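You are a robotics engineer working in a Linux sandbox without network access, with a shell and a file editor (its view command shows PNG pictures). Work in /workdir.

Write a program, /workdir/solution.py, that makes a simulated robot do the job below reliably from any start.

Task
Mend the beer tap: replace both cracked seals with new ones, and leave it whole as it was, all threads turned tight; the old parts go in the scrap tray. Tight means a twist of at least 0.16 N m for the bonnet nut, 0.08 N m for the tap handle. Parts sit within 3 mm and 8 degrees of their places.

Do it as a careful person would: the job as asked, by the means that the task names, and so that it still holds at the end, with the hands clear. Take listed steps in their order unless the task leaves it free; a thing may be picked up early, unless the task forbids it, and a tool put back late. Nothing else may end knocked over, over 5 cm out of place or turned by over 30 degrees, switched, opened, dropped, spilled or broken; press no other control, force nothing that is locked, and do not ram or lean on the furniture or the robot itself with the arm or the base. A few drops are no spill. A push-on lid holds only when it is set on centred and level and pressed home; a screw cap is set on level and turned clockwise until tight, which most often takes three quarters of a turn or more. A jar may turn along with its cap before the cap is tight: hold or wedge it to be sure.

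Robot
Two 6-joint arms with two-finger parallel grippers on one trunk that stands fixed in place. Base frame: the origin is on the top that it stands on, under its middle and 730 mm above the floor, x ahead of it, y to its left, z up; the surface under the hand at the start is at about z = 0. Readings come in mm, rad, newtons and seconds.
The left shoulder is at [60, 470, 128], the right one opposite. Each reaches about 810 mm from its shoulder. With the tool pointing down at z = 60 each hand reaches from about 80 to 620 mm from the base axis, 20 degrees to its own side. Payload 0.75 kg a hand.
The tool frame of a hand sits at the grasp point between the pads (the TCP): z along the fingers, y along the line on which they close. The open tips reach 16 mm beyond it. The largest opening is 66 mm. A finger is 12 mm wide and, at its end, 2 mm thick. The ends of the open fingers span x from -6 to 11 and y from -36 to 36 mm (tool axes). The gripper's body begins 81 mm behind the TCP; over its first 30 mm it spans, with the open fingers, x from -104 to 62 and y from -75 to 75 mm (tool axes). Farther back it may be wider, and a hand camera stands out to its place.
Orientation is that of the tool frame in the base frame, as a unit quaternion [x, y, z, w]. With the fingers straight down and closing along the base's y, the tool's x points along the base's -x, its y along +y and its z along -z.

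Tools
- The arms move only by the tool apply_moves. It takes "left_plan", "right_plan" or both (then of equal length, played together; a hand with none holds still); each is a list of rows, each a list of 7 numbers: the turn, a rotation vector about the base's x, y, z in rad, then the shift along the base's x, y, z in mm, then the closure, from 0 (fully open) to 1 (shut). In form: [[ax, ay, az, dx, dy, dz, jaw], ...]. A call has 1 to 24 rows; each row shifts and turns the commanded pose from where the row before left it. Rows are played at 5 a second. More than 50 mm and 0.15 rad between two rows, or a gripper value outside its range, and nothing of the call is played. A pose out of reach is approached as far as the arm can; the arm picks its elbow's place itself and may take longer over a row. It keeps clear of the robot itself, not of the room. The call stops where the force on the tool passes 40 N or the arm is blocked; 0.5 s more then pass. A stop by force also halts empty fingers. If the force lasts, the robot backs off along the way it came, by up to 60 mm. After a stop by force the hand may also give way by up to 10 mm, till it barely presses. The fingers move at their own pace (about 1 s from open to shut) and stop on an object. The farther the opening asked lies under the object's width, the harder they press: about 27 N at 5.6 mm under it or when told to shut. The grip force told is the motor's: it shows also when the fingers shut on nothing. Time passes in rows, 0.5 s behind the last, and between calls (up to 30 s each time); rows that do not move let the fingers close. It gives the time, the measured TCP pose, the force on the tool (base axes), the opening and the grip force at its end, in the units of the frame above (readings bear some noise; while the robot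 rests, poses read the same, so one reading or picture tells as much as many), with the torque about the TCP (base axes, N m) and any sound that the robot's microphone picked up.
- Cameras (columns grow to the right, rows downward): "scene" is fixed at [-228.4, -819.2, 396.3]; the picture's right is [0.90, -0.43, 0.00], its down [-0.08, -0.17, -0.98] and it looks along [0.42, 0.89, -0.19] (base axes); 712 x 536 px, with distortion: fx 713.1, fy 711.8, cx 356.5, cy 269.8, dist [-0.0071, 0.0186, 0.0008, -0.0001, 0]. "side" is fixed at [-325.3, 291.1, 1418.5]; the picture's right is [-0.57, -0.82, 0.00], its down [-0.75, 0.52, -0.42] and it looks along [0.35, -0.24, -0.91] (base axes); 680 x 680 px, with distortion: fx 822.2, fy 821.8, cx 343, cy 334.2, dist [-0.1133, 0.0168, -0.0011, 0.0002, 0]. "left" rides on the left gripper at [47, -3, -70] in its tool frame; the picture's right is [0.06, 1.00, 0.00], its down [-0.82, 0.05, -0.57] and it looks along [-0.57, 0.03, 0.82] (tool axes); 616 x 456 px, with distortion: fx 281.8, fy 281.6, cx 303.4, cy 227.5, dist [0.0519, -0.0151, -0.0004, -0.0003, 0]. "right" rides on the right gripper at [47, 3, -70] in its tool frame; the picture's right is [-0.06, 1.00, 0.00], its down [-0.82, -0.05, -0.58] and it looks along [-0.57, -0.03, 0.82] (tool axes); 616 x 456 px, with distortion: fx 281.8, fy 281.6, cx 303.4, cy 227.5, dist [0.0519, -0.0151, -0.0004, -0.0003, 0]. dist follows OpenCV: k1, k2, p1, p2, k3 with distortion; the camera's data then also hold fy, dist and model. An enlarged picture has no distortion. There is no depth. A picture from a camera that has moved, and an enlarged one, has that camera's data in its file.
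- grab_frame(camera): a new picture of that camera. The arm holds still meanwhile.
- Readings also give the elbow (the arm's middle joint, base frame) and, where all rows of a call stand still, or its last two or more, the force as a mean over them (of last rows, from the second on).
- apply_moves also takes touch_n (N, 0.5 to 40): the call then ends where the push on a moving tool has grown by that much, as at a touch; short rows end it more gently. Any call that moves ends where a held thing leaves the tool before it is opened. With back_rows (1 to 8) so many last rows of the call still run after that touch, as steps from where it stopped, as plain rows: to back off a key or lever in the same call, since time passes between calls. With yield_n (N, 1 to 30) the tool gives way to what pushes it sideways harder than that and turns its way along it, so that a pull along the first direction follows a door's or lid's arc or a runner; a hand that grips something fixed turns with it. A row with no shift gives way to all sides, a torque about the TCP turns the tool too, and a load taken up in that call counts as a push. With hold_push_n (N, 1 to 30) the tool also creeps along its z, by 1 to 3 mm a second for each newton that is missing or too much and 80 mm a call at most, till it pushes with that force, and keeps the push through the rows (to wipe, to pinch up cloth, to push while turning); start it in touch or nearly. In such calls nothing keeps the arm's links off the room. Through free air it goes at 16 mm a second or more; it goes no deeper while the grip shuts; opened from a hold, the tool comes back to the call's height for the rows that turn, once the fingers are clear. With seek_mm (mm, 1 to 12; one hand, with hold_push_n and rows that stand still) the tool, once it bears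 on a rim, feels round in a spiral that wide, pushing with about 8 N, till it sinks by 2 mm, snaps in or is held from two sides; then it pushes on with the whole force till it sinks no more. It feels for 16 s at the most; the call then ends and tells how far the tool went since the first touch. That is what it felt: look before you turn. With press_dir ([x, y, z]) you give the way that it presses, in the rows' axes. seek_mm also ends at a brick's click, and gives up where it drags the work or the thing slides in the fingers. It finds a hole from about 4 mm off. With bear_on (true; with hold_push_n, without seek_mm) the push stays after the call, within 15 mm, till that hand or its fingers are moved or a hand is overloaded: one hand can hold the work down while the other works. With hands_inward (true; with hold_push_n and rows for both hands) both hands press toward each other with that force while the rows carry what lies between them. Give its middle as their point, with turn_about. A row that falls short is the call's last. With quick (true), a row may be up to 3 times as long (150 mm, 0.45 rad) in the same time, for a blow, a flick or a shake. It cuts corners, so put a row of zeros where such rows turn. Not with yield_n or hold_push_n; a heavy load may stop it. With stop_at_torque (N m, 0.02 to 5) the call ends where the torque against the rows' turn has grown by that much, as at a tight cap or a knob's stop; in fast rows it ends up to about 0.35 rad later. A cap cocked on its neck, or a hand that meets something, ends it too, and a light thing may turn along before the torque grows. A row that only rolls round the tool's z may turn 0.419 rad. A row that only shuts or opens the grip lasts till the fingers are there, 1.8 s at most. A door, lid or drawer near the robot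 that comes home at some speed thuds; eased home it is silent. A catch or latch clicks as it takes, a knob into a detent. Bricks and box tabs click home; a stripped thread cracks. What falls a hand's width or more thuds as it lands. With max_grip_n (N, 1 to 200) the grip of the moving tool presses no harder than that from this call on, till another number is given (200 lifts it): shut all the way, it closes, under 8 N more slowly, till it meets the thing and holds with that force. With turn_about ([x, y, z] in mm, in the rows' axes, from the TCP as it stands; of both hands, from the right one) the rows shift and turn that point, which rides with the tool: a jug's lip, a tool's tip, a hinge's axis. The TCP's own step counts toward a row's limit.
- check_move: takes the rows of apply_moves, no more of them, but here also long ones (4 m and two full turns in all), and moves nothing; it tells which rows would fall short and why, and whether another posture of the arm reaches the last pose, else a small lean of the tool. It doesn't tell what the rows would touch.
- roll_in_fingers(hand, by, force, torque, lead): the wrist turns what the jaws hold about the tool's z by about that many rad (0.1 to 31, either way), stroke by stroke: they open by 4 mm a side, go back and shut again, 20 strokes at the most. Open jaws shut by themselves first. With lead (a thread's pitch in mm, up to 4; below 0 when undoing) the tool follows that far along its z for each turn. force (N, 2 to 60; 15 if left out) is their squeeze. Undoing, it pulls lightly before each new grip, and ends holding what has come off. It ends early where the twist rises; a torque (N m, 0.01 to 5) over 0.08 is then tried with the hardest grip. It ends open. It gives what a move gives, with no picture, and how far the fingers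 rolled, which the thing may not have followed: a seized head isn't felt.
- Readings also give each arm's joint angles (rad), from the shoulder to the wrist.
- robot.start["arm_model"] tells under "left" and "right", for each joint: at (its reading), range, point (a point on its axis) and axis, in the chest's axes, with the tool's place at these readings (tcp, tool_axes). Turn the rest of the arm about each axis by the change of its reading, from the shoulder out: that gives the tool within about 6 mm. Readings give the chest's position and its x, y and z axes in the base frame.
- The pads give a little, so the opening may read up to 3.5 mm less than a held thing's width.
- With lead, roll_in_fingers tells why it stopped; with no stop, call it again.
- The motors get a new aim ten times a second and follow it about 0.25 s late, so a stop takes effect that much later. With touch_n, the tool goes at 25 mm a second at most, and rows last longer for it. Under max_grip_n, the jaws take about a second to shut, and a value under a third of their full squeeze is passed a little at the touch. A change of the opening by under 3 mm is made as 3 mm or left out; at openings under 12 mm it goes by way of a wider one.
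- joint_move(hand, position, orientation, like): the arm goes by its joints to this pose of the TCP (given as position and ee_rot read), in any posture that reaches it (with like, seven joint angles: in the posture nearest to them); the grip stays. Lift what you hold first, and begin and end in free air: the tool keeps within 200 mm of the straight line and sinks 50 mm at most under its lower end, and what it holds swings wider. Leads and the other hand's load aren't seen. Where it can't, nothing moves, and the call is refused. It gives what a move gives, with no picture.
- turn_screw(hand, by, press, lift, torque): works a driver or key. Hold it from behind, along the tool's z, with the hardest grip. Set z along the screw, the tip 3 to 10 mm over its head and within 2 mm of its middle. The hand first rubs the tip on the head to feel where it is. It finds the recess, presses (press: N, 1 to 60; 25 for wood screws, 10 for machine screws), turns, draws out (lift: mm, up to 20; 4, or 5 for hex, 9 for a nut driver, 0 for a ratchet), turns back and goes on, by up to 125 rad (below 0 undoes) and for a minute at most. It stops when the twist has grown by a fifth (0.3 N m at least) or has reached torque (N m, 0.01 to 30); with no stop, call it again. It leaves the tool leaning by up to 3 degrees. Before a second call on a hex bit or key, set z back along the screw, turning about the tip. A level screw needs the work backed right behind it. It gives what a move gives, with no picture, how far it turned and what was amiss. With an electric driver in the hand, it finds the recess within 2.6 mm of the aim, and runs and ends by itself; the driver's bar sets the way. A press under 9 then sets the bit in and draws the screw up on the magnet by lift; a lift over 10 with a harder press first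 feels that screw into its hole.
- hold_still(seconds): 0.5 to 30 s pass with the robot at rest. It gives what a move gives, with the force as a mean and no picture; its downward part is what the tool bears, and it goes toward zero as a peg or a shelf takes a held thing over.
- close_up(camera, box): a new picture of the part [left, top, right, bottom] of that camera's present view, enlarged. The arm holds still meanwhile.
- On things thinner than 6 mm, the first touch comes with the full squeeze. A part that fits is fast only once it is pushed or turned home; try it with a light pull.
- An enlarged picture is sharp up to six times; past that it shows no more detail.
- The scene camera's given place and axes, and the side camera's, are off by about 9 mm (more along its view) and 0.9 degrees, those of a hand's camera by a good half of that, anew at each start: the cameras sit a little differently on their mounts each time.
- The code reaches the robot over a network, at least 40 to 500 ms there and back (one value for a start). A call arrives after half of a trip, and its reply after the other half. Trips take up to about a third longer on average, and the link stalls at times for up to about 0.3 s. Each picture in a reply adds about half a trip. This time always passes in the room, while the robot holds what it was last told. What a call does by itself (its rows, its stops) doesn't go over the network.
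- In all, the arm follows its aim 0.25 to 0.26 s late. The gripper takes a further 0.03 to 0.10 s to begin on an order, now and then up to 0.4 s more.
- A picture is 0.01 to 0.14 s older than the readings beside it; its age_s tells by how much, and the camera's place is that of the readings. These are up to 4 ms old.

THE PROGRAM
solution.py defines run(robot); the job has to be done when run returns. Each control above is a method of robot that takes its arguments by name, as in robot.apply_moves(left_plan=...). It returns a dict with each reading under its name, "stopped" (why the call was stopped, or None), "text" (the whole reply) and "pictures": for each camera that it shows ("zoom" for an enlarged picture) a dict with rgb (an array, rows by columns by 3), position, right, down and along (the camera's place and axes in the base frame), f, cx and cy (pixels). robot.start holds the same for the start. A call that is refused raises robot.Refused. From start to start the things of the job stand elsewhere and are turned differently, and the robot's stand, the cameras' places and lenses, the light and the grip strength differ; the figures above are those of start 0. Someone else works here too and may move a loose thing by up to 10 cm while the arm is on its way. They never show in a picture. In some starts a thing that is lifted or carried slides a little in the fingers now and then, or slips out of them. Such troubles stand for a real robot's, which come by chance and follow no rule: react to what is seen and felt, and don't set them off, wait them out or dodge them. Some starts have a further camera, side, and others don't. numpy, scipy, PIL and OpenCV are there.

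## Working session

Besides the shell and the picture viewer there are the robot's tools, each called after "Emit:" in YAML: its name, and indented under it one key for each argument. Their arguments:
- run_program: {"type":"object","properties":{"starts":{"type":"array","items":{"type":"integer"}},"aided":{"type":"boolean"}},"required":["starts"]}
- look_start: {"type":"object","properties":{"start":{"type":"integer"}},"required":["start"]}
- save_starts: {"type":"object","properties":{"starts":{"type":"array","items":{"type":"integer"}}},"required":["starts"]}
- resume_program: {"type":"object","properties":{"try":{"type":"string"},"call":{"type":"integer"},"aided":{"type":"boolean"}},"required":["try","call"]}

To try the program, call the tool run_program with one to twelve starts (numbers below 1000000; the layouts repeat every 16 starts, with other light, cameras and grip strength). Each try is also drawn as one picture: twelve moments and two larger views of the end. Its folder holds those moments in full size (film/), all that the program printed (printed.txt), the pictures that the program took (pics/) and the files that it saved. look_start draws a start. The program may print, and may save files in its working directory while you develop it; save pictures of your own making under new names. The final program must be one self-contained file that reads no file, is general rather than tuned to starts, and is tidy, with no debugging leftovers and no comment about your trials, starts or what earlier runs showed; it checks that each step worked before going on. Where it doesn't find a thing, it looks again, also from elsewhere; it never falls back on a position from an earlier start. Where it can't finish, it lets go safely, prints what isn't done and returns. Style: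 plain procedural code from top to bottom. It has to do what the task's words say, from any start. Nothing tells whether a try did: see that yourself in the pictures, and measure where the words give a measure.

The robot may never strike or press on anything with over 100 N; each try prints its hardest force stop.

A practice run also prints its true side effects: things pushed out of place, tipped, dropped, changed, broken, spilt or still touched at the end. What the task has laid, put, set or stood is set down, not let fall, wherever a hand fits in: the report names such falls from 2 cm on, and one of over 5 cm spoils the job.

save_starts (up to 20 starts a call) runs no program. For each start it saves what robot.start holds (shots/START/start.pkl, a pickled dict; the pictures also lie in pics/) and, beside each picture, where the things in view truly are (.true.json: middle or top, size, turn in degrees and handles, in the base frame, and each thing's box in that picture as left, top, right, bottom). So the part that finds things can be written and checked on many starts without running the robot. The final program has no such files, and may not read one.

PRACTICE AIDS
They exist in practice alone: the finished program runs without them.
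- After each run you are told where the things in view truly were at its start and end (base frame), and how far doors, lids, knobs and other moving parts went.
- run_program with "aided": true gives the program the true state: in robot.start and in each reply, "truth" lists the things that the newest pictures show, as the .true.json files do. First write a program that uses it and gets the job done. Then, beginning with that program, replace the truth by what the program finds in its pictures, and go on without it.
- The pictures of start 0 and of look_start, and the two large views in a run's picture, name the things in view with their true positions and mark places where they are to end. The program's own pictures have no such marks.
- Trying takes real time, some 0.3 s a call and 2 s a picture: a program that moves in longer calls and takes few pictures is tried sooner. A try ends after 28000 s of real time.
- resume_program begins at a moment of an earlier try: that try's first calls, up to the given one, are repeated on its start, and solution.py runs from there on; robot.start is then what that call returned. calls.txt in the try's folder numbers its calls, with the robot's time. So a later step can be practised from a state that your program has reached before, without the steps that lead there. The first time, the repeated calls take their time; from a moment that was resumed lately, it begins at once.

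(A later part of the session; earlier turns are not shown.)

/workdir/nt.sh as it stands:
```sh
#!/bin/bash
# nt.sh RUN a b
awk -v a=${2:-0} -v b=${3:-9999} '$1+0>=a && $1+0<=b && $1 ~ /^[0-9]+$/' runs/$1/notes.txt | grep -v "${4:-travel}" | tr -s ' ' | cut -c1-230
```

Emit:
run_program:
  starts: [163,179,148,149,150,151,152,153,154,155,156,157]
  aided: true

```text
start 163: the program ran to its end; ended at 1560 s after 734 calls; force stops 0; side effects: none; picture: runs/089_start163/film.png
truly, at the start (base frame, mm): new seal middle [317.0, 185.0, 5.0], turned 43.0 degrees; tap lever middle [175.0, 0.0, 109.0], turned -90.0 degrees; new seal middle [81.0, 6.0, 5.0], turned -64.0 degrees; bonnet nut middle [175.0, 0.0, 103.0], turned -90.0 degrees; tap handle middle [175.0, 0.0, 175.0], turned -90.0 degrees; tap scrap top [175.0, -274.0, 4.0], turned -107.0 degrees; leaflet middle [469.0, 99.0, 133.0], turned -90.0 degrees; spares block middle [215.0, 199.0, 8.0], turned -106.0 degrees; scrap tray middle [175.0, -274.0, 13.0], turned -107.0 degrees
truly, at the end (base frame, mm): new seal middle [176.0, -1.0, 93.0], turned 120.0 degrees; tap lever middle [175.0, 0.0, 109.0], turned -90.0 degrees; new seal middle [175.0, 0.0, 113.0], turned 109.0 degrees; bonnet nut middle [175.0, 0.0, 103.0], turned 100.0 degrees; tap handle middle [175.0, 0.0, 175.0], turned 65.0 degrees; cracked seal middle [169.0, -299.0, 9.0], turned -32.0 degrees; cracked seal middle [179.0, -263.0, 9.0], turned -95.0 degrees; tap scrap top [175.0, -274.0, 4.0], turned -107.0 degrees; scrap tray middle [175.0, -274.0, 13.0], turned -107.0 degrees; spares block middle [215.0, 199.0, 8.0], turned -106.0 degrees; leaflet middle [469.0, 99.0, 133.0], turned -90.0 degrees
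done 734
443  left hand can't get at the upper new seal | 476  upper new seal hasn't followed the finger | 489  upper new seal isn't where it was

start 179: the program ran to its end; ended at 1414 s after 753 calls; force stops 0; side effects: none; picture: runs/089_start179/film.png
truly, at the start (base frame, mm): new seal middle [317.0, 185.0, 5.0], turned 43.0 degrees; tap lever middle [175.0, 0.0, 109.0], turned -90.0 degrees; new seal middle [81.0, 6.0, 5.0], turned -64.0 degrees; bonnet nut middle [175.0, 0.0, 103.0], turned -90.0 degrees; tap handle middle [175.0, 0.0, 175.0], turned -90.0 degrees; tap scrap top [175.0, -274.0, 4.0], turned -107.0 degrees; leaflet middle [469.0, 99.0, 133.0], turned -90.0 degrees; spares block middle [215.0, 199.0, 8.0], turned -106.0 degrees; scrap tray middle [175.0, -274.0, 13.0], turned -107.0 degrees
truly, at the end (base frame, mm): new seal middle [174.0, -1.0, 93.0], turned 126.0 degrees; tap lever middle [175.0, 1.0, 109.0], turned -91.0 degrees; new seal middle [174.0, 0.0, 113.0], turned -33.0 degrees; bonnet nut middle [175.0, 0.0, 103.0], turned -27.0 degrees; tap handle middle [175.0, 1.0, 175.0], turned 62.0 degrees; cracked seal middle [174.0, -296.0, 9.0], turned -53.0 degrees; cracked seal middle [185.0, -261.0, 9.0], turned -97.0 degrees; tap scrap top [175.0, -274.0, 4.0], turned -107.0 degrees; scrap tray middle [175.0, -274.0, 13.0], turned -107.0 degrees; spares block middle [215.0, 199.0, 8.0], turned -106.0 degrees; leaflet middle [469.0, 99.0, 133.0], turned -90.0 degrees
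done 753
445  left hand can't get at the upper new seal | 479  left hand can't get at the upper new seal

start 148: the program ran to its end; ended at 1214 s after 625 calls; force stops 0; side effects: none; picture: runs/089_start148/film.png
truly, at the start (base frame, mm): new seal middle [279.0, 222.0, 5.0], turned -170.0 degrees; tap lever middle [175.0, -50.0, 109.0], turned -90.0 degrees; new seal middle [255.0, 141.0, 5.0], turned -134.0 degrees; bonnet nut middle [175.0, -50.0, 103.0], turned -90.0 degrees; tap handle middle [175.0, -50.0, 175.0], turned -90.0 degrees; tap scrap top [128.0, -266.0, 4.0], turned -89.0 degrees; leaflet middle [409.0, -106.0, 133.0], turned -88.0 degrees; scrap tray middle [128.0, -266.0, 13.0], turned -89.0 degrees
truly, at the end (base frame, mm): new seal middle [175.0, -50.0, 113.0], turned -93.0 degrees; tap lever middle [175.0, -51.0, 109.0], turned -91.0 degrees; new seal middle [176.0, -50.0, 93.0], turned -24.0 degrees; bonnet nut middle [175.0, -50.0, 103.0], turned 125.0 degrees; tap handle middle [175.0, -51.0, 175.0], turned 68.0 degrees; cracked seal middle [134.0, -284.0, 9.0], turned -7.0 degrees; cracked seal middle [133.0, -249.0, 9.0], turned -93.0 degrees; tap scrap top [128.0, -266.0, 4.0], turned -89.0 degrees; scrap tray middle [128.0, -266.0, 13.0], turned -89.0 degrees; spares block middle [174.0, 163.0, 8.0], turned -92.0 degrees; leaflet middle [409.0, -106.0, 133.0], turned -88.0 degrees
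done 625
462  bonnet nut has slipped out of the fingers

start 149: the program ran to its end; ended at 1259 s after 683 calls; force stops 0; side effects: none; picture: runs/089_start149/film.png
truly, at the start (base frame, mm): new seal middle [271.0, 112.0, 5.0], turned -19.0 degrees; tap lever middle [225.0, 0.0, 109.0], turned -90.0 degrees; new seal middle [298.0, 213.0, 5.0], turned 154.0 degrees; bonnet nut middle [225.0, 0.0, 103.0], turned -90.0 degrees; tap handle middle [225.0, 0.0, 175.0], turned -90.0 degrees; tap scrap top [134.0, -193.0, 4.0], turned -110.0 degrees; leaflet middle [479.0, 95.0, 133.0], turned -97.0 degrees; spares block middle [157.0, 235.0, 8.0], turned -96.0 degrees; scrap tray middle [134.0, -193.0, 13.0], turned -110.0 degrees
truly, at the end (base frame, mm): new seal middle [225.0, -1.0, 93.0], turned -71.0 degrees; tap lever middle [224.0, -1.0, 109.0], turned -91.0 degrees; new seal middle [225.0, 0.0, 113.0], turned 145.0 degrees; bonnet nut middle [225.0, 0.0, 103.0], turned 116.0 degrees; tap handle middle [224.0, -1.0, 175.0], turned 70.0 degrees; cracked seal middle [128.0, -211.0, 9.0], turned -32.0 degrees; cracked seal middle [142.0, -179.0, 9.0], turned -69.0 degrees; tap scrap top [134.0, -193.0, 4.0], turned -110.0 degrees; spares block middle [157.0, 235.0, 8.0], turned -96.0 degrees; scrap tray middle [134.0, -193.0, 13.0], turned -110.0 degrees; leaflet middle [479.0, 95.0, 133.0], turned -97.0 degrees
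done 683
400  upper new seal isn't where it was

start 150: the program ran to its end; ended at 1089 s after 628 calls; force stops 0; side effects: none; picture: runs/089_start150/film.png
truly, at the start (base frame, mm): new seal middle [304.0, 284.0, 5.0], turned -72.0 degrees; tap lever middle [275.0, -50.0, 109.0], turned -90.0 degrees; new seal middle [174.0, 6.0, 5.0], turned -10.0 degrees; bonnet nut middle [275.0, -50.0, 103.0], turned -90.0 degrees; tap handle middle [275.0, -50.0, 175.0], turned -90.0 degrees; tap scrap top [292.0, -284.0, 4.0], turned -63.0 degrees; scrap tray middle [292.0, -284.0, 13.0], turned -63.0 degrees; leaflet middle [535.0, -81.0, 133.0], turned -76.0 degrees
truly, at the end (base frame, mm): new seal middle [275.0, -50.0, 113.0], turned 15.0 degrees; tap lever middle [274.0, -51.0, 109.0], turned -90.0 degrees; new seal middle [275.0, -51.0, 93.0], turned 6.0 degrees; bonnet nut middle [275.0, -50.0, 103.0], turned 107.0 degrees; tap handle middle [274.0, -51.0, 175.0], turned 68.0 degrees; cracked seal middle [309.0, -292.0, 9.0], turned -98.0 degrees; cracked seal middle [281.0, -265.0, 9.0], turned -94.0 degrees; tap scrap top [292.0, -284.0, 4.0], turned -63.0 degrees; scrap tray middle [292.0, -284.0, 13.0], turned -63.0 degrees; spares block middle [190.0, 137.0, 8.0], turned -55.0 degrees; leaflet middle [535.0, -81.0, 133.0], turned -76.0 degrees
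done 628

start 151: the program ran to its end; ended at 1075 s after 649 calls; force stops 0; side effects: none; picture: runs/089_start151/film.png
truly, at the start (base frame, mm): new seal middle [97.0, 110.0, 5.0], turned -1.0 degrees; tap lever middle [125.0, 0.0, 109.0], turned -90.0 degrees; new seal middle [259.0, 279.0, 5.0], turned -28.0 degrees; bonnet nut middle [125.0, 0.0, 103.0], turned -90.0 degrees; tap handle middle [125.0, 0.0, 175.0], turned -90.0 degrees; tap scrap top [151.0, -184.0, 4.0], turned -102.0 degrees; leaflet middle [358.0, -17.0, 133.0], turned -84.0 degrees; scrap tray middle [151.0, -184.0, 13.0], turned -102.0 degrees; spares block middle [99.0, 244.0, 8.0], turned -83.0 degrees
truly, at the end (base frame, mm): new seal middle [125.0, -1.0, 93.0], turned 43.0 degrees; tap lever middle [125.0, 0.0, 109.0], turned -91.0 degrees; new seal middle [126.0, 0.0, 113.0], turned -26.0 degrees; bonnet nut middle [125.0, 0.0, 103.0], turned 112.0 degrees; tap handle middle [125.0, 0.0, 175.0], turned 68.0 degrees; cracked seal middle [148.0, -204.0, 9.0], turned -29.0 degrees; cracked seal middle [153.0, -168.0, 9.0], turned -82.0 degrees; tap scrap top [151.0, -184.0, 4.0], turned -102.0 degrees; spares block middle [99.0, 244.0, 8.0], turned -83.0 degrees; scrap tray middle [151.0, -184.0, 13.0], turned -102.0 degrees; leaflet middle [358.0, -17.0, 133.0], turned -84.0 degrees
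done 649

start 152: the program ran to its end; ended at 1610 s after 866 calls; force stops 0; side effects: none; picture: runs/089_start152/film.png
truly, at the start (base frame, mm): new seal middle [192.0, 105.0, 5.0], turned 74.0 degrees; tap lever middle [125.0, 0.0, 109.0], turned -90.0 degrees; new seal middle [110.0, 286.0, 11.0], turned -175.0 degrees; bonnet nut middle [125.0, 0.0, 103.0], turned -90.0 degrees; tap handle middle [125.0, 0.0, 175.0], turned -90.0 degrees; tap scrap top [284.0, -213.0, 4.0], turned -95.0 degrees; leaflet middle [351.0, 96.0, 133.0], turned -97.0 degrees; scrap tray middle [284.0, -213.0, 13.0], turned -95.0 degrees; spares block middle [89.0, 218.0, 8.0], turned -84.0 degrees
truly, at the end (base frame, mm): new seal middle [125.0, 0.0, 93.0], turned 72.0 degrees; tap lever middle [125.0, 0.0, 109.0], turned -90.0 degrees; new seal middle [125.0, 0.0, 113.0], turned -90.0 degrees; bonnet nut middle [125.0, 0.0, 103.0], turned 108.0 degrees; tap handle middle [125.0, 0.0, 175.0], turned 74.0 degrees; cracked seal middle [288.0, -237.0, 9.0], turned -33.0 degrees; cracked seal middle [281.0, -197.0, 9.0], turned -89.0 degrees; tap scrap top [284.0, -213.0, 4.0], turned -95.0 degrees; scrap tray middle [284.0, -213.0, 13.0], turned -95.0 degrees; spares block middle [88.0, 218.0, 8.0], turned -84.0 degrees; leaflet middle [351.0, 96.0, 133.0], turned -97.0 degrees
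done 866
326  scrap tray can't be found | 481  scrap tray can't be found

start 153: the program ran to its end; ended at 1151 s after 663 calls; force stops 0; side effects: none; picture: runs/089_start153/film.png
truly, at the start (base frame, mm): new seal middle [261.0, 200.0, 5.0], turned -57.0 degrees; tap lever middle [175.0, -50.0, 109.0], turned -90.0 degrees; new seal middle [258.0, -23.0, 13.0], turned 24.0 degrees; bonnet nut middle [175.0, -50.0, 103.0], turned -90.0 degrees; tap handle middle [175.0, -50.0, 175.0], turned -90.0 degrees; tap scrap top [217.0, -260.0, 4.0], turned -80.0 degrees; scrap tray middle [217.0, -260.0, 13.0], turned -80.0 degrees; leaflet middle [426.0, -15.0, 133.0], turned -84.0 degrees
truly, at the end (base frame, mm): new seal middle [174.0, -51.0, 113.0], turned 20.0 degrees; tap lever middle [175.0, -51.0, 109.0], turned -91.0 degrees; new seal middle [175.0, -50.0, 93.0], turned 180.0 degrees; bonnet nut middle [175.0, -50.0, 103.0], turned -150.0 degrees; tap handle middle [175.0, -51.0, 175.0], turned 64.0 degrees; cracked seal middle [221.0, -281.0, 9.0], turned -165.0 degrees; cracked seal middle [216.0, -241.0, 9.0], turned -96.0 degrees; tap scrap top [217.0, -260.0, 4.0], turned -80.0 degrees; scrap tray middle [217.0, -260.0, 13.0], turned -80.0 degrees; spares block middle [120.0, 61.0, 8.0], turned -115.0 degrees; leaflet middle [426.0, -15.0, 133.0], turned -84.0 degrees
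done 663
561  tap handle doesn't catch its thread

start 154: the program ran to its end; ended at 1069 s after 699 calls; force stops 0; side effects: none; picture: runs/089_start154/film.png
truly, at the start (base frame, mm): new seal middle [354.0, 111.0, 11.0], turned 109.0 degrees; tap lever middle [275.0, 50.0, 109.0], turned -90.0 degrees; new seal middle [145.0, 49.0, 5.0], turned -161.0 degrees; bonnet nut middle [275.0, 50.0, 103.0], turned -90.0 degrees; tap handle middle [275.0, 50.0, 175.0], turned -90.0 degrees; tap scrap top [275.0, -165.0, 4.0], turned -58.0 degrees; scrap tray middle [275.0, -165.0, 13.0], turned -58.0 degrees; spares block middle [238.0, 242.0, 8.0], turned -58.0 degrees; leaflet middle [542.0, 112.0, 133.0], turned -93.0 degrees
truly, at the end (base frame, mm): new seal middle [275.0, 50.0, 113.0], turned 63.0 degrees; tap lever middle [274.0, 50.0, 109.0], turned -91.0 degrees; new seal middle [276.0, 50.0, 93.0], turned -168.0 degrees; bonnet nut middle [275.0, 50.0, 103.0], turned 110.0 degrees; tap handle middle [274.0, 50.0, 175.0], turned 69.0 degrees; cracked seal middle [295.0, -193.0, 9.0], turned -55.0 degrees; cracked seal middle [268.0, -145.0, 9.0], turned -4.0 degrees; tap scrap top [275.0, -165.0, 4.0], turned -58.0 degrees; spares block middle [238.0, 242.0, 8.0], turned -58.0 degrees; scrap tray middle [275.0, -165.0, 13.0], turned -58.0 degrees; leaflet middle [542.0, 112.0, 133.0], turned -93.0 degrees; narrow segment middle [208.0, -747.0, 13.0], turned -79.0 degrees; narrow segment middle [313.0, -743.0, 13.0], turned -98.0 degrees
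done 699

start 155: the program ran to its end; ended at 1065 s after 639 calls; force stops 0; side effects: none; picture: runs/089_start155/film.png
truly, at the start (base frame, mm): new seal middle [213.0, 148.0, 5.0], turned 74.0 degrees; tap lever middle [175.0, 50.0, 109.0], turned -90.0 degrees; new seal middle [285.0, 82.0, 5.0], turned -149.0 degrees; bonnet nut middle [175.0, 50.0, 103.0], turned -90.0 degrees; tap handle middle [175.0, 50.0, 175.0], turned -90.0 degrees; tap scrap top [136.0, -222.0, 4.0], turned -96.0 degrees; leaflet middle [418.0, 45.0, 133.0], turned -90.0 degrees; spares block middle [108.0, 143.0, 8.0], turned -126.0 degrees; narrow segment middle [213.0, -743.0, 13.0], turned -98.0 degrees; scrap tray middle [136.0, -222.0, 13.0], turned -96.0 degrees
truly, at the end (base frame, mm): new seal middle [174.0, 50.0, 113.0], turned 53.0 degrees; tap lever middle [174.0, 50.0, 109.0], turned -94.0 degrees; new seal middle [175.0, 50.0, 93.0], turned -158.0 degrees; bonnet nut middle [175.0, 50.0, 103.0], turned 114.0 degrees; tap handle middle [174.0, 50.0, 175.0], turned 61.0 degrees; cracked seal middle [121.0, -240.0, 9.0], turned -59.0 degrees; cracked seal middle [136.0, -201.0, 9.0], turned 4.0 degrees; tap scrap top [136.0, -222.0, 4.0], turned -96.0 degrees; scrap tray middle [136.0, -222.0, 13.0], turned -96.0 degrees; spares block middle [108.0, 143.0, 8.0], turned -126.0 degrees; leaflet middle [418.0, 45.0, 133.0], turned -90.0 degrees; narrow segment middle [213.0, -743.0, 13.0], turned -98.0 degrees; narrow segment middle [108.0, -747.0, 13.0], turned -79.0 degrees
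done 639

start 156: the program ran to its end; ended at 1029 s after 615 calls; force stops 0; side effects: none; picture: runs/089_start156/film.png
truly, at the start (base frame, mm): new seal middle [159.0, 337.0, 5.0], turned -180.0 degrees; new seal middle [111.0, 164.0, 5.0], turned 109.0 degrees; bonnet nut middle [175.0, 50.0, 103.0], turned -90.0 degrees; tap handle middle [175.0, 50.0, 175.0], turned -90.0 degrees; tap scrap top [187.0, -197.0, 4.0], turned -84.0 degrees; spares block middle [237.0, 268.0, 8.0], turned -106.0 degrees; leaflet middle [421.0, 92.0, 133.0], turned -97.0 degrees; narrow segment middle [213.0, -743.0, 13.0], turned -98.0 degrees; scrap tray middle [187.0, -197.0, 13.0], turned -84.0 degrees
truly, at the end (base frame, mm): new seal middle [174.0, 50.0, 113.0], turned -103.0 degrees; new seal middle [175.0, 50.0, 93.0], turned 112.0 degrees; bonnet nut middle [175.0, 50.0, 103.0], turned 115.0 degrees; tap handle middle [174.0, 50.0, 175.0], turned 68.0 degrees; cracked seal middle [176.0, -217.0, 9.0], turned -155.0 degrees; cracked seal middle [193.0, -172.0, 9.0], turned 180.0 degrees; tap scrap top [187.0, -197.0, 4.0], turned -84.0 degrees; spares block middle [237.0, 268.0, 8.0], turned -106.0 degrees; scrap tray middle [187.0, -197.0, 13.0], turned -84.0 degrees; leaflet middle [421.0, 92.0, 133.0], turned -97.0 degrees
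done 615

start 157: the program ran to its end; ended at 1059 s after 642 calls; force stops 0; side effects: none; picture: runs/089_start157/film.png
truly, at the start (base frame, mm): new seal middle [186.0, 164.0, 5.0], turned -20.0 degrees; tap lever middle [275.0, 50.0, 109.0], turned -90.0 degrees; new seal middle [345.0, 120.0, 9.0], turned -162.0 degrees; bonnet nut middle [275.0, 50.0, 103.0], turned -90.0 degrees; tap handle middle [275.0, 50.0, 175.0], turned -90.0 degrees; tap scrap top [302.0, -168.0, 4.0], turned -119.0 degrees; scrap tray middle [302.0, -168.0, 13.0], turned -119.0 degrees; spares block middle [333.0, 279.0, 8.0], turned -77.0 degrees; leaflet middle [543.0, 39.0, 133.0], turned -80.0 degrees
truly, at the end (base frame, mm): new seal middle [275.0, 50.0, 93.0], turned -23.0 degrees; tap lever middle [275.0, 51.0, 109.0], turned -90.0 degrees; new seal middle [275.0, 51.0, 113.0], turned 115.0 degrees; bonnet nut middle [275.0, 50.0, 103.0], turned 112.0 degrees; tap handle middle [275.0, 51.0, 175.0], turned 67.0 degrees; cracked seal middle [280.0, -177.0, 9.0], turned 0.0 degrees; cracked seal middle [315.0, -147.0, 9.0], turned 3.0 degrees; tap scrap top [302.0, -168.0, 4.0], turned -119.0 degrees; spares block middle [333.0, 279.0, 8.0], turned -77.0 degrees; scrap tray middle [302.0, -168.0, 13.0], turned -119.0 degrees; narrow segment middle [313.0, -743.0, 13.0], turned -98.0 degrees
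done 642
```

```bash
cd /workdir; for r in 163 179 148 149 150 151 152 153 154 155 156 157; do echo "== $r"; grep -i "twist\|tight" runs/089_start$r/printed.txt | tail -5 | cut -c1-170; done; ./nt.sh 089_start152 290 345 'zzzz' | cut -c1-200 | head -70
```

```text
== 163
== 179
== 148
== 149
== 150
== 151
== 152
== 153
== 154
== 155
== 156
== 157
291 travel right [320.0 -170.0 335.0] via [337.2 335.0] merit 0.00
294 tap left 0.96 412 0 [4.4 -4.6 -0.7] [-0.8 -1.3 0.3]
294 robot [-0.9 -8.8 0.0] 1.00 98
294 tap left 0.94 417 0 [-2.1 1.7 -0.9] [0.8 0.9 -0.2]
294 robot [-1.7 -8.7 0.0] 1.00 66
294 tap left 0.98 208 0 [-1.9 1.2 0.3] [0.3 1.0 -0.2]
294 robot [-1.1 -7.8 0.0] 1.00 77
294 tap left 0.94 120 0 [-2.5 0.4 -0.6] [0.2 0.9 0.1]
294 robot [-1.2 -7.1 -0.0] 1.00 113
294 tap right 0.92 368 0 [-1.8 -1.0 -1.2] [-0.8 -0.2 0.1]
294 robot [1.6 -6.6 0.0] 1.00 76
294 tap right 0.88 356 0 [2.4 2.1 1.6] [0.4 0.2 -0.0]
294 robot [-2.2 -6.6 0.0] 1.00 65
294 tap right 0.98 108 0 [0.5 1.9 -1.7] [0.5 -0.7 0.3]
294 robot [-1.3 -7.8 0.0] 1.00 76
294 tap right 0.99 108 0 [-0.3 1.1 -0.8] [0.3 -0.6 -0.1]
294 robot [-0.3 -7.9 -0.0] 1.00 69
294 travel right [285.0 -207.5 150.0] via [337.4 150.0] merit 0.00
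297 tray False
297 travel right [230.0 -360.0 200.0] via [145.3 200.0] merit 0.00
298 travel left [50.0 170.0 335.0] via [195.5 335.0] merit 0.00
301 travel left [140.0 170.0 335.0] via [335.5 335.0] merit 0.00
304 travel left [230.0 170.0 335.0] via [335.3 335.0] merit 0.00
307 travel left [320.0 170.0 335.0] via [336.2 335.0] merit 0.00
310 travel left [230.0 360.0 200.0] via [336.8 200.0] merit 0.00
311 travel right [50.0 -170.0 335.0] via [198.5 335.0] merit 0.00
314 travel right [140.0 -170.0 335.0] via [335.2 335.0] merit 0.00
317 travel right [230.0 -170.0 335.0] via [337.2 335.0] merit 0.00
320 travel right [320.0 -170.0 335.0] via [337.9 335.0] merit 0.00
323 tap left 0 0 0 [-0.0 0.0 0.0] [0.0 0.0 0.0]
323 tap left 0 0 0 [-0.0 0.0 0.0] [0.0 0.0 0.0]
323 tap left 0 0 0 [0.0 0.0 0.0] [0.0 0.0 0.0]
323 tap left 0 0 0 [0.0 0.0 0.0] [0.0 0.0 0.0]
323 tap right 0 0 0 [-0.0 0.0 0.0] [0.0 0.0 0.0]
323 tap right 0 0 0 [-0.0 0.0 0.0] [0.0 0.0 0.0]
323 tap right 0 0 0 [-0.0 0.0 0.0] [0.0 0.0 0.0]
323 tap right 0 0 0 [0.0 0.0 0.0] [0.0 0.0 0.0]
323 travel right [290.0 -205.0 150.0] via [340.4 150.0] merit 0.00
326 tray False
326 TROUBLE the scrap tray can't be found
328 FIND upper cracked seal
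329 travel right [275.7 -199.4 68.5] via [186.6 68.5] merit 0.00
332 loose upper cracked seal 0.83 [282.1 -191.2 0.6] 2 8
332 TRUTH [(w seal,192,105,5,74,0),( lever,125,0,110,-90,0),(w seal,110,286,11,-175,36),(et nut,122,-206,20,-131,0),(handle,132,-117,35,-161,0),(d seal,281,-197,9,-89,0)]
332 == 4 lay a new seal ready
332 right costs [np.float64(9.553587953672707), inf] [np.False_, np.False_]
332 TRUTH [(w seal,192,105,5,74,0),( lever,125,0,110,-90,0),(w seal,110,286,11,-175,36),(et nut,122,-206,20,-131,0),(handle,132,-117,35,-161,0),(d seal,281,-197,9,-89,0)]
332 == 5 draw the lever out
332 TAKE left lever
333 grip 2.46 [0.0 -0.0 0.0 -87.7]
333 travel right [230.0 -360.0 200.0] via [72.3 200.0] merit 0.00
334 travel left [123.7 -4.8 178.5] via [197.0 178.5] merit -0.06
337 tap left 0.83 341 0 [10.6 3.4 -0.4] [-0.9 -2.7 -0.4]
339 part lever 0.86 [0.3 -0.8 -1.8] [0.1 -0.3 0.0]
342 settled 0 [-0.5 -1.0 -0.3] lag [-0.3 -0.5 -0.2] [-0.4 0.1 -0.1] elbow 1.05 [-0.8 0.2 -0.2]
344 tap left 0.86 295 0 [0.7 0.2 0.1] [-0.0 0.1 -0.4]
```

```bash
cd /workdir && cat src/g_job.py
```

```text
# ---------------------------------------------------------------- looking for things
SWEEPS = (0, -1.3, 1.3)


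def seat_of(job, part):
    return raised(job.tap.pose, part.seat)


def note_fitted(job, part, fitted):
    job.fitted = [other for other in job.fitted if other is not part] + [part] * fitted


def note_seated(job, part):
    part.pose = seat_of(job, part)
    note_fitted(job, part, True)


def is_seated(job, part):
    return part in job.fitted and norm(middle_of(part) - carry(seat_of(job, part), part.bounds[0].mean(0))) < 3 and tilt_of(part.pose) < 0.12


def is_scrapped(job, part):
    return box_distance(job.tray.blocks[0], carry(inv(job.tray.pose), middle_of(part) * [1, 1, 0])) <= 0 and middle_of(part)[2] < 25


def look_at(job, hand, part):
    """Correct the hand's pose by the tap, then the part's. Tells whether the part is about where it is thought to be."""
    sight_tap(job, hand)
    if part not in job.fitted:
        return sight_loose(job, hand, part)
    return sight_part(job, hand, part, play_of(0.06, 2)) if part.askew is None else sight_askew(job, hand, part)


def inspect(job, part):
    """Go and look at a part with a free hand; at one on the tap, if need be, with both. Tells whether it is there."""
    point, fitted = carry(part.pose, part.hold * Z), part in job.fitted
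    for hand in sorted(free_hands(job), key=lambda hand: norm(hand.shoulder - point)):
        pose = lookout(job, hand, point, [], [0]) if fitted else lookout(job, hand, point, [job.tap] + job.fitted)
        if pose is not None:
            open_jaws(job, hand, WIDEST)
            travel(job, hand, pose)
            seen = look_at(job, hand, part)
            if seen or not fitted:
                return seen
    return False


def sweep(job, yaw):
    """Views of the whole table from high above it."""
    views = []
    for hand in job.hands:
        for x in (50, 140, 230, 320):
            travel(job, hand, tool_pose([x, hand.side * 170, 335], hand.side * yaw))
            hand.calibrated = hand.calibrated or calibrate_camera(job, hand)
            views.append(shaded(take_view(job, hand), [hand.held] if hand.held else []))
    return views


def steady(job, views):
    """Correct the poses of views by the tap, where they show it."""
    for view in views:
        view.pose = frame(view.read[:3, 3] + view.hand.shift, view.hand.twist @ view.read[:3, :3]) @ view.hand.mount
        if correct_by_tap(job, view, 1.5):
            place_robot(job, view)
    return views


def try_spots(job, part, views):
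    """Inspect the places where views show something like a loose part. Tells whether it was found."""
    for spot in spots_of(job, views, part)[:5]:
        note("   spot", spot)  # DEV
        part.pose = frame(spot * [1, 1, 0])
        if inspect(job, part):
            return True
    part.pose = NOWHERE
    return False


def find(job, part):
    """Look for a part where it was last, on the tap or off it, and then all over the table."""
    note("FIND", part.name)  # DEV
    last = middle_of(part)
    if is_placed(part):
        if norm(last[:2] - job.tap.pose[:2, 3]) < 25:
            note_seated(job, part)
            if inspect(job, part):
                return
        note_fitted(job, part, False)
        part.pose = frame([*last[:2], surface_at(job, last)])
        if inspect(job, part):
            return
    part.pose = NOWHERE
    for yaw in SWEEPS:
        views = steady(job, sweep(job, yaw))
        map_table(job, views)
        if try_spots(job, part, views):
            return
    raise Trouble(f"the {part.name} can't be found")


def find_tray_again(job, hand):
    """Look down on the tray; if it isn't there any more, look all over the table."""
    for yaw in (None, *SWEEPS):
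        if yaw is not None:
            map_table(job, steady(job, sweep(job, yaw)))
        pose = lookout(job, hand, job.tray.pose[:3, 3] + 90 * Z, []) if is_placed(job.tray) else None
        if pose is not None:
            travel(job, hand, pose)
            view = take_view(job, hand)
            seen = find_tray([view])
            note("   tray", seen is not None and seen[:3, 3] - job.tray.pose[:3, 3]); keep(view, "tray", job.tray, seen)  # DEV
            if seen is not None:
                job.tray.pose = seen
                return
    raise Trouble("the scrap tray can't be found")


def survey(job, _):
    """Find the tap, what stands around it, and both new seals."""
    for yaw in SWEEPS:
        views = sweep(job, yaw)
        if all(hand.calibrated for hand in job.hands) and find_tap(job, views):
            break
    else:
        raise Trouble("the tap can't be found")
    for part in job.fitted:
        part.pose = seat_of(job, part)
    map_table(job, steady(job, views))
    for seal in job.new:
        if not try_spots(job, seal, views):
            find(job, seal)
    note("SURVEY", job.tap.pose[:3, 3], np.degrees(heading(job.tap.pose)), [s.pose[:2, 3].round() for s in job.new])  # DEV


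# ---------------------------------------------------------------- taking and placing
def approach(job, hand, part, gap, plan):
    """Bring the open fingers just over a part, by sight. plan() gives the tool's pose in the part's frame, and its cost. Returns where that is."""
    open_jaws(job, hand, max(gap, 50))
    for _ in range(4):
        grip, cost = plan()
        if np.isinf(cost):
            raise Trouble(f"the {hand.name} hand can't get at the {part.name}")
        rise = max(outline_points(part)[:, 2].max() + 30 - (part.pose @ grip)[2, 3], 35)
        note("   grip", cost, np.degrees(np.r_[lean_and_yaw(hand, part.pose @ grip)]))  # DEV
        job.last_grip = part.pose @ grip
        travel(job, hand, raised(part.pose @ grip, rise))
        before = part.pose
        if not look_at(job, hand, part):
            raise Trouble(f"the {part.name} isn't where it was")
        if norm(part.pose[:3, 3] - before[:3, 3]) < 6 and norm(part.pose[:3, 2] - before[:3, 2]) < 0.12:
            part.pose = frame(part.pose[:3, 3], rot(turn_between(before[:3, 2], part.pose[:3, 2])) @ before[:3, :3])
            break
    else:
        raise Trouble(f"the {part.name} can't be made out")
    open_jaws(job, hand, gap)
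    steer(job, hand, [raised(part.pose @ grip, rise)], 15)
    settle(job, hand, raised(part.pose @ grip, 10), part.pad[2], 2)
    if part in job.fitted:
        sight_tap(job, hand)
    sight_part(job, hand, part, play_of(0.02, 1.5))
    return part.pose @ grip


def take(job, hand, part, goals, leans):
    """Grip a part so that it can be brought to one of the goals."""
    note("TAKE", hand.name, part.name)  # DEV
    pose = approach(job, hand, part, opening_for(part), lambda: best_grip(job, hand, part, goals, leans))
    settle(job, hand, pose, part.pad[2])
    if part in job.old + job.new:
        pinch(job, hand, part, pose)
    else:
        shut_jaws(job, hand)
    note("   gap", hand.gap)  # DEV
    if not part.width - 6.5 < hand.gap < part.width + 2:
        raise Trouble(f"the fingers missed the {part.name}")
    clasp(hand, part)


def nudge(job, ring):
    """Shift a ring that can't be gripped as it is, with one closing finger: push it over, or draw it by its bore out of a narrow place.

    The other finger stays off the ring, as a pinch would wedge it on. Going back a little lets a drawn ring that has tipped lie flat again.
    """
    hand = min(free_hands(job), key=lambda hand: best_nudge(job, hand, ring)[1])
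    note("HOOK", hand.name, is_tipped(ring))  # DEV
    start = approach(job, hand, ring, WIDEST, lambda: best_nudge(job, hand, ring))
    if best_hand(job, free_hands(job), ring, [], LEANS)[1] < HARD - 5:
        return
    lower(job, hand, start, ring.pad[2], 10, 0, np.inf)
    for gap in (22, 28) if is_tipped(ring) else (10, 26, 21):
        open_jaws(job, hand, gap)
    end = middle_of(ring) + DRAW * unit((start[:3, 3] - middle_of(ring)) @ start[:3, 1] * start[:3, 1])
    ring.pose = frame([*end[:2], surface_at(job, end)])
    steer(job, hand, [raised(start, 50)], 10)
    open_jaws(job, hand, WIDEST)
    if not look_at(job, hand, ring):
        raise Trouble(f"the {ring.name} hasn't followed the finger")


def check_held(job, hand):
    """Make sure that the held part is still in the fingers. Tells whether it was seen there, not just felt."""
    part = hand.held
    if hand.gap > part.width - 7:
        if sight_held(job, hand, 30) or sight_held(job, hand, 80):
            return True
        if squeeze_felt(job, hand) > 0.8:
            return False
    hand.held = None
    raise Trouble(f"the {part.name} isn't in the fingers")


def lift(job, hand):
    """Lift the held part clear of where it sat."""
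    part = hand.held
    height = hand.read[2, 3]
    if steer(job, hand, [raised(true_pose(hand), rise_for(job, part, part.pose) + SLACK)], 10) and hand.read[2, 3] < height + 15:
        raise Trouble(f"the {part.name} doesn't come free")
    note_fitted(job, part, False)
    check_held(job, hand)


def let_go(job, hand, part):
    open_jaws(job, hand, part.width + 12)
    here = true_pose(hand)
    steer(job, hand, [raised(here, max(outline_points(part)[:, 2].max() + 30 - here[2, 3], 25) + SLACK)], 15)


def bring_over(job, hand, goal, higher=0):
    """Carry the held part over its goal, and look at it and at the tap. Tells whether both were seen."""
    for _ in range(3):
        above = raised(goal, rise_for(job, hand.held, goal) + higher) @ hand.grip
        travel(job, hand, above)
        settle(job, hand, above, within=2.5)
        grip, seen = hand.grip, check_held(job, hand)
        if np.isinf(pose_costs(job, hand, hand.held, [goal @ hand.grip], 20, hand.held.width + 12)[0]):
            raise Trouble(f"the {hand.held.name} sits badly in the fingers")
        if norm(rotvec(grip[:3, :3].T @ hand.grip[:3, :3])) < 0.08:
            return sight_tap(job, hand) and seen
    return False


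def foot_in(hand):
    """How far along the tool's z the lowest end of the held part lies."""
    return carry(inv(hand.grip), hand.held.bounds[0][0, 2] * Z)[2]


def lower(job, hand, target, tip, height, force, slack):
    """Line the tool up at a height over a pose, and lower it till it bears with force or, without one, is there.

    Where it catches more than slack above that pose, it is moved round in a small circle or two. Tells whether it got down.
    """
    settle(job, hand, raised(target, height), tip, 0.5 if height > 8 else 1.5)
    free, catches = hand.push, []
    while height > -18:
        above, load = true_pose(hand)[2, 3] - target[2, 3], hand.push - free
        note("   down", height, carry(true_pose(hand), tip * Z) - carry(target, tip * Z), load)  # DEV
        if above < slack and (load > (force or 4) or not force and above < 0.7):
            return True
        if above < slack or load < 3:
            height -= 3 if above > 5 else 1.5
            steer(job, hand, [raised(target, height)], 4)
            continue
        catches.append(above)
        radius = 1 + sum(abs(catch - above) < 2 for catch in catches)
        if radius > 3:
            break
        steer(job, hand, [frame([radius * np.cos(a), radius * np.sin(a), height]) @ target for a in np.arange(14) * 0.5] + [raised(target, height)])
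    return False


def line_up(job, hand, goal):
    """Hold the part over its goal on the tap. One that is to be screwed must also be in line with the wrist."""
    if not any(bring_over(job, hand, goal, higher) for higher in (0, 12, 25)):
        raise Trouble(f"the {hand.held.name} can't be lined up with the tap")
    if hand.held in (job.nut, job.handle) and grip_lean(hand) > 0.12:
        raise Trouble(f"the {hand.held.name} has swivelled in the fingers")


def insert(job, hand, goal, height, force):
    """Bring the held part down on the tap from a height over its goal. If it catches, it is lifted and tried a little to one side."""
    for aside in ((0, 0), (0.7, 0), (-0.7, 0), (0, 1), (0, -1), (1.4, 0), (-1.4, 0)):
        if lower(job, hand, frame(job.tap.pose[:3, :2] @ aside) @ goal @ hand.grip, foot_in(hand), height, force, 4.5):
            return
        lift(job, hand)
        line_up(job, hand, goal)
    raise Trouble(f"the {hand.held.name} doesn't go down into its place")


def stand_on(job, hand, spots):
    """Lower the held part, upright, on one of these spots. One that is gripped very low stays just above it."""
    part = hand.held
    tips = carry(hand.grip, np.vstack([finger_points(opening_for(part), side) for side in (-1, 1)]))
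    drop = max(4 - tips[:, 2].min(), 0)
    goal = best_goal(job, hand, (raised(spot, drop) for spot in spots))
    note("SET DOWN", hand.name, hand.held.name, goal[:3, 3], drop)  # DEV
    bring_over(job, hand, goal)
    lower(job, hand, goal @ hand.grip, foot_in(hand), 8, 0 if drop else 4, np.inf)


def hold_over(job, hand, spots):
    """Lower the held seal to just above the best of these spots, as level as the way it hangs in the fingers allows."""
    seal = hand.held
    middle = carry(inv(hand.grip), seal.bounds[0].mean(0))
    ways = list(product(islice(spots, 12), SPINS[::2], np.radians([0, 20, -20])))
    poses = [frame(spot[:3, 3] + 9 * Z, grip_on(seal, spin, lean)[:3, :3]) @ frame(-middle) for spot, spin, lean in ways]
    costs = pose_costs(job, hand, seal, poses, 45) + [8 * tilt_of(T @ inv(hand.grip)) for T in poses]
    if np.all(np.isinf(costs)):
        raise Trouble(f"there is no room to put the {seal.name} down")
    pose, floor = poses[costs.argmin()], ways[costs.argmin()][0][2, 3]
    note("HOLD OVER", hand.name, seal.name, pose[:3, 3], costs.min(), np.degrees(np.r_[lean_and_yaw(hand, pose)]))  # DEV
    travel(job, hand, raised(pose, 45))
    check_held(job, hand)
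    pose = raised(pose, max(floor + 3 - lowest_point(seal, pose @ inv(hand.grip))[2], -1))
    lower(job, hand, pose, seal.pad[2], 8, 0, np.inf)


def set_down(job, hand, spots):
    """Put the held part down on the table or in the tray, and look at it."""
    part = hand.held
    if part in job.old + job.new:
        hold_over(job, hand, spots)
    else:
        stand_on(job, hand, spots)
    part.pose = frame([*middle_of(part)[:2], surface_at(job, middle_of(part))])
    let_go(job, hand, part)
    if not look_at(job, hand, part):
        raise Trouble(f"the {part.name} isn't where it was put")


def put_aside(job, hand):
    set_down(job, hand, islice(free_spots(job, hand.held, [hand], job.tap.pose[:3, 3] + hand.side * 60 * Y), 60))


def free_hands(job):
    return [hand for hand in job.hands if not hand.held]


def best_hand(job, hands, part, goals, leans):
    """Which of these hands can best bring a part to one of its goals, and at what cost."""
    return min(((hand, best_grip(job, hand, part, goals, leans)[1] + 0.3 * hand.side) for hand in hands), key=lambda choice: choice[1])


def make_ready(job, hands, part, goals, leans):
    """See to it that one of these hands can bring a part to one of its goals. Returns that hand.

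    If need be, the part is first nudged, stood up, or moved to where both hands reach it.
    """
    for attempt in range(5):
        hand, cost = best_hand(job, hands, part, goals, leans)
        note("   ready?", hand.name, cost)  # DEV
        if cost < HARD + 10 * attempt or part in job.fitted and cost < np.inf:
            return hand
        spots = list(islice(free_spots(job, part, hands[-1:] + free_hands(job), (job.tap.pose[:3, 3] + part.pose[:3, 3]) / 2), 8))
        ways = STEEP if is_tipped(part) else LEANS
        helper, cost = best_hand(job, free_hands(job), part, spots[:1], ways)
        if part in job.old + job.new and part not in job.fitted and (cost > HARD + 10 * attempt or is_tipped(part)):
            nudge(job, part)
        else:
            take(job, helper, part, spots[:1], ways)
            lift(job, helper)
            set_down(job, helper, spots)
    raise Trouble(f"there is no way to get at the {part.name}")


def fetch(job, hands, part, goals, leans):
    """Pick a part up with the hand that can best bring it to one of its goals. Returns that hand."""
    hand = make_ready(job, hands, part, goals, leans)
    take(job, hand, part, goals, leans)
    lift(job, hand)
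    return hand


# ---------------------------------------------------------------- threads
STROKE, STROKE_RISE = 5.6, 1.2
TWIST_MARGIN = 0.15  # N m, for the wrist's friction and the noise of its reading


def roll(job, hand, angle, step=0.4, **options):
    """Turn the tool about its own axis, clockwise from above if angle is positive."""
    n = int(abs(angle) / step) + 1
    return play(job, hand, [hand.aim @ frame(R=rot(angle * (i + 1) / n * Z)) for i in range(n)], **options)


def roll_to(job, hand, wrist, **options):
    return roll(job, hand, wrist - joints_for(hand, hand.aim)[5], **options)


def regrip(job, hand, part, wrist, height):
    """Let go of a part that stands about this high on its thread, roll the wrist back and grip it again."""
    open_jaws(job, hand, part.width + 10)
    part.pose = raised(seat_of(job, part), np.clip(height, 0, part.thread))
    roll_to(job, hand, wrist)
    sunk = part.pose[2, 3] + part.hold - true_pose(hand)[2, 3]
    if abs(sunk) > 2:
        play(job, hand, [raised(hand.aim, 15), raised(hand.aim, 15), raised(hand.aim, 0.7 * sunk)])
    note("   regrip", sunk, part.pose[2, 3] + part.hold - true_pose(hand)[2, 3], true_pose(hand)[:2, 3] - part.pose[:2, 3])  # DEV
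    shut_jaws(job, hand)
    clasp(hand, part)


def comes_off(job, hand):
    """Pull at the held part. If its thread holds, the hand goes back."""
    aim, height = hand.aim, hand.read[2, 3]
    for pull in (8, 10, 12, 15, 18, 21, 25):
        stopped = play(job, hand, [raised(aim, pull)] * 3)
        note("   pull", pull, hand.read[2, 3] - height, hand.push, hand.gap)  # DEV
        if hand.read[2, 3] - height > 7:
            return True
        if stopped or hand.push < -15:
            break
    play(job, hand, [aim] * 2)
    return False


def turn_tight(job, hand, part):
    """One clockwise stroke. Returns the twist that the part has borne at the end of its thread, or 0 if it is not there yet."""
    if not roll_to(job, hand, STROKE / 2 - 0.2, step=0.3, stop_at_torque=part.tight):
        return 0.0
    twists = []
    for _ in range(6):
        roll(job, hand, 0.06)
        twists.append(hand.moment)
    note("   twists", np.array(twists) * 100)  # DEV
    return np.median(twists[-3:])


def ease_back(job, hand):
    """Tightening the handle has sprung the lever past the end of its play: turn both back to the middle of it."""
    start, back = hand.read, 0.045 + 0.42 * np.clip(hand.moment, 0.2, 0.55)
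    for _ in range(14):
        roll(job, hand, -0.04)
        note("   ease", back, rotvec(hand.read[:3, :3] @ start[:3, :3].T)[2], hand.moment)  # DEV
        if rotvec(hand.read[:3, :3] @ start[:3, :3].T)[2] > back:
            break


# ---------------------------------------------------------------- the steps
def unscrew(job, part):
    if part not in job.fitted:
        return
    hand, _ = best_hand(job, job.hands, part, [], UPRIGHT)
    take(job, hand, part, [], UPRIGHT)
    for stroke in range(12):
        if comes_off(job, hand):
            break
        regrip(job, hand, part, STROKE / 2, stroke * STROKE_RISE)
        roll_to(job, hand, -STROKE / 2, **({"stop_at_torque": 0.45} if stroke else {}))
    else:
        raise Trouble(f"the {part.name} doesn't come off")
    roll_to(job, hand, joints_for(hand, hand.aim)[0])
    lift(job, hand)
    put_aside(job, hand)


def scrap(job, seal):
    hand = job.hands[1]
    if is_scrapped(job, seal):
        return
    find_tray_again(job, hand)
    fetch(job, [hand], seal, [], LEANS)
    set_down(job, hand, tray_spots(job))
    find_tray_again(job, hand)
    if not is_scrapped(job, seal):
        raise Trouble(f"the {seal.name} isn't in the tray")


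def lay_ready(job, seal):
    """Choose the seal that goes under the lever, one that the lever hems in if there is such, and see to it that the right hand can get it."""
    left, right = job.hands
    other, seat = job.new[1], [seat_of(job, seal)]
    hemmed_in = [best_hand(job, job.hands, spare, seat, LEANS)[1] > HARD for spare in job.new]
    lever_pose, job.lever.pose = job.lever.pose, NOWHERE
    costs = [best_grip(job, right, spare, seat, LEANS)[1] for spare in job.new]
    job.lever.pose = lever_pose
    note("   right costs", costs, hemmed_in)  # DEV
    if min(costs) > HARD:
        costs = [100 + best_grip(job, left, spare, [], LEANS)[1] for spare in job.new]
    first = np.argmin([cost - HARD * (cost <= HARD and stuck) for cost, stuck in zip(costs, hemmed_in)])
    if first:
        seal.pose, other.pose = other.pose, seal.pose
    if costs[first] > HARD:
        make_ready(job, [right], seal, seat, LEANS)


def draw_lever(job, lever):
    left = job.hands[0]
    if lever in job.fitted:
        take(job, left, lever, [], LEANS)
        lift(job, left)
    park(job, left)


def leave_in_seat(job, hand, part):
    """Let go of a part on the tap and look at it."""
    note_seated(job, part)
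    let_go(job, hand, part)
    if not look_at(job, hand, part):
        raise Trouble(f"the {part.name} isn't on the tap")


def put_seal_on(job, seal, height):
    hand = fetch(job, free_hands(job), seal, [seat_of(job, seal)], LEANS)
    goal = best_goal(job, hand, [seat_of(job, seal)])
    line_up(job, hand, goal)
    insert(job, hand, goal, height, 0)
    leave_in_seat(job, hand, seal)


def push_to_middle(job, hand, part, way):
    """Centre a part on the tap: close the fingers lightly round the neck's axis, as nearly along this way as they can."""
    poses = [seat_of(job, part) @ grip_on(part, spin, 0) for spin in SPINS]
    astray = np.array([norm(np.cross(T[:3, 1], way)) for T in poses])
    pose = poses[np.argmin(pose_costs(job, hand, part, poses, 0) + 20 * astray)]
    note("CENTRE", np.degrees(lean_and_yaw(hand, pose)[1]), way)  # DEV
    open_jaws(job, hand, opening_for(part))
    travel(job, hand, raised(pose, 20))
    settle(job, hand, raised(pose, 10), part.pad[2], 2)
    sight_tap(job, hand)
    settle(job, hand, pose, part.pad[2], 0.8)
    open_jaws(job, hand, part.width - 1)
    leave_in_seat(job, hand, part)


def fit_lower_seal(job, seal):
    """The seal tends to perch on the spigot, and drops round it when it is centred crosswise to the last grip."""
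    if seal not in job.fitted:
        put_seal_on(job, seal, 9)
    hand = free_hands(job)[-1]
    for _ in range(4):
        push_to_middle(job, hand, seal, np.cross(true_pose(hand)[:3, 1], Z))
        if is_seated(job, seal):
            return
    raise Trouble(f"the {seal.name} doesn't drop into its seat")


def fit_upper_seal(job, seal):
    if not is_seated(job, seal):
        put_seal_on(job, seal, 44)
    if not is_seated(job, seal):
        raise Trouble(f"the {seal.name} isn't in its seat")


def fit_lever(job, lever):
    goal, seal = seat_of(job, lever), job.new[0]
    if not is_seated(job, lever):
        hand = next((hand for hand in job.hands if hand.held is lever), None) or fetch(job, job.hands, lever, [goal], LEANS)
        line_up(job, hand, goal)
        if not sight_askew(job, hand, seal):
            find(job, seal)
            fit_lower_seal(job, seal)
            line_up(job, hand, goal)
        note_seated(job, seal)
        insert(job, hand, goal, 31, 3)
        leave_in_seat(job, hand, lever)
    if not is_seated(job, lever):
        raise Trouble("the lever isn't in its seat")


def fit_nut(job, nut):
    if nut not in job.fitted:
        fit_upper_seal(job, job.new[1])
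    screw_on(job, nut)


def screw_on(job, part):
    goal = raised(seat_of(job, part), part.thread)
    if part in job.fitted:
        hand, _ = best_hand(job, job.hands, part, [], UPRIGHT)
        take(job, hand, part, [], UPRIGHT)
        regrip(job, hand, part, -STROKE / 2, part.thread)
    else:
        hand = fetch(job, job.hands, part, [goal], UPRIGHT)
        goal = goal @ frame(R=rot((joints_for(hand, as_read(hand, goal @ hand.grip))[5] + STROKE / 2) * Z))
        line_up(job, hand, goal)
        insert(job, hand, goal, 34 if part is job.nut else 11, 5)
    for stroke in range(10):
        twist = turn_tight(job, hand, part)
        if twist > part.tight + TWIST_MARGIN:
            break
        if stroke == 0 and comes_off(job, hand):
            raise Trouble(f"the {part.name} doesn't catch its thread")
        note_fitted(job, part, True)
        regrip(job, hand, part, -STROKE / 2, part.thread - (stroke + 1) * STROKE_RISE)
    else:
        raise Trouble(f"the {part.name} doesn't get tight")
    if part is job.handle:
        ease_back(job, hand)
    leave_in_seat(job, hand, part)
    if part.pose[2, 3] > part.seat + 3:
        unscrew(job, part)
        raise Trouble(f"the {part.name} got tight short of its seat")
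    print(f"The {part.name} is tight, with a twist of {twist:.2f} N m.")


def straighten(job, handle):
    """The lever rocks a little, so that screwing can leave the handle leaning."""
    hand, _ = best_hand(job, job.hands, handle, [], UPRIGHT)
    for _ in range(5):
        lean = (middle_of(handle) - job.tap.pose[:3, 3]) * [1, 1, 0]
        note("   lean", lean)  # DEV
        if norm(lean) < 1.2:
            break
        push_to_middle(job, hand, handle, unit(lean))
    if not is_seated(job, handle):
        raise Trouble("the tap handle doesn't stand upright")


# ---------------------------------------------------------------- the job
def begin(robot):
    job = SimpleNamespace(robot=robot, hands=[make_hand(robot, "left", 1), make_hand(robot, "right", -1)], robot_body=make_robot(),
                          tap=make_tap(NOWHERE), leaflet=make_leaflet(), tray=make_tray(), block=make_block(),
                          handle=make_handle(), nut=make_nut(), lever=make_lever(), last_grip=NOWHERE, failed=[])
    job.old = [make_seal("lower cracked seal", DARK, NECK_TOP), make_seal("upper cracked seal", DARK, NECK_TOP + 20)]
    job.new = [make_seal("lower new seal", RED, NECK_TOP), make_seal("upper new seal", RED, NECK_TOP + 20)]
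    job.fitted = [job.handle, job.nut, job.lever] + job.old
    job.parts = job.fitted + job.new
    take_readings(job, robot.start)
    for hand in job.hands:
        swing_to(job, hand, tool_pose([200, hand.side * 380, 340], 0))
        hand.parked = True
    return job


def steps_of(job):
    return [("find the tap and the new seals", survey, None),
            ("unscrew the tap handle", unscrew, job.handle),
            ("unscrew the bonnet nut", unscrew, job.nut),
            ("scrap the upper cracked seal", scrap, job.old[1]),
            ("lay a new seal ready", lay_ready, job.new[0]),
            ("draw the lever out", draw_lever, job.lever),
            ("scrap the lower cracked seal", scrap, job.old[0]),
            ("fit the lower new seal", fit_lower_seal, job.new[0]),
            ("put the lever back", fit_lever, job.lever),
            ("fit the upper new seal", fit_upper_seal, job.new[1]),
            ("screw the bonnet nut tight", fit_nut, job.nut),
            ("screw the tap handle tight", screw_on, job.handle),
            ("stand the tap handle upright", straighten, job.handle)]


def back_off(job, hand):
    """Open a hand where it stands, and raise it."""
    open_jaws(job, hand, hand.gap + 12)
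    steer(job, hand, [raised(true_pose(hand), np.clip(300 - hand.read[2, 3], 0, 50))], 15)


def recover(job, part):
    """After a mishap, get the hands clear, and find out where the part in work is, or the seal that the nut may have upset."""
    for hand in job.hands:
        if hand.held in job.fitted or not hand.held and not hand.parked:
            back_off(job, hand)
        elif part and hand.held is part:
            lift(job, hand)
            if part is not job.lever:
                put_aside(job, hand)
            if part is job.nut and job.new[1] in job.fitted:
                find(job, job.new[1])
            return
    if part:
        find(job, part)


def persist(job, step, part):
    """Do a step, and after a mishap do it again, if possible with another grip."""
    for attempt in range(6):
        try:
            if attempt:
                recover(job, part)
            return step(job, part)
        except (Trouble, job.robot.Refused) as trouble:
            note("TROUBLE", trouble)  # DEV
            print(f"Mishap: {trouble}.")
            job.failed.append(job.last_grip)
            last = trouble
    raise last


def give_up(job):
    """Put down what the hands carry, and take them away."""
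    for hand in job.hands:
        try:
            if hand.held and hand.held not in job.fitted:
                lift(job, hand)
                put_aside(job, hand)
        except (Trouble, job.robot.Refused) as trouble:
            print(f"Mishap: {trouble}.")
        back_off(job, hand)


def run(robot):
    job = begin(robot)
    to_do = steps_of(job)
    try:
        while to_do:
            persist(job, *to_do[0][1:])
            to_do.pop(0)
        for hand in job.hands:
            park(job, hand)
        print("The tap is mended.")
    except Exception as trouble:
        print(f"Stopped: {trouble}. Not done: {', '.join(name for name, _, _ in to_do) or 'take the hands away'}.")
        give_up(job)
```

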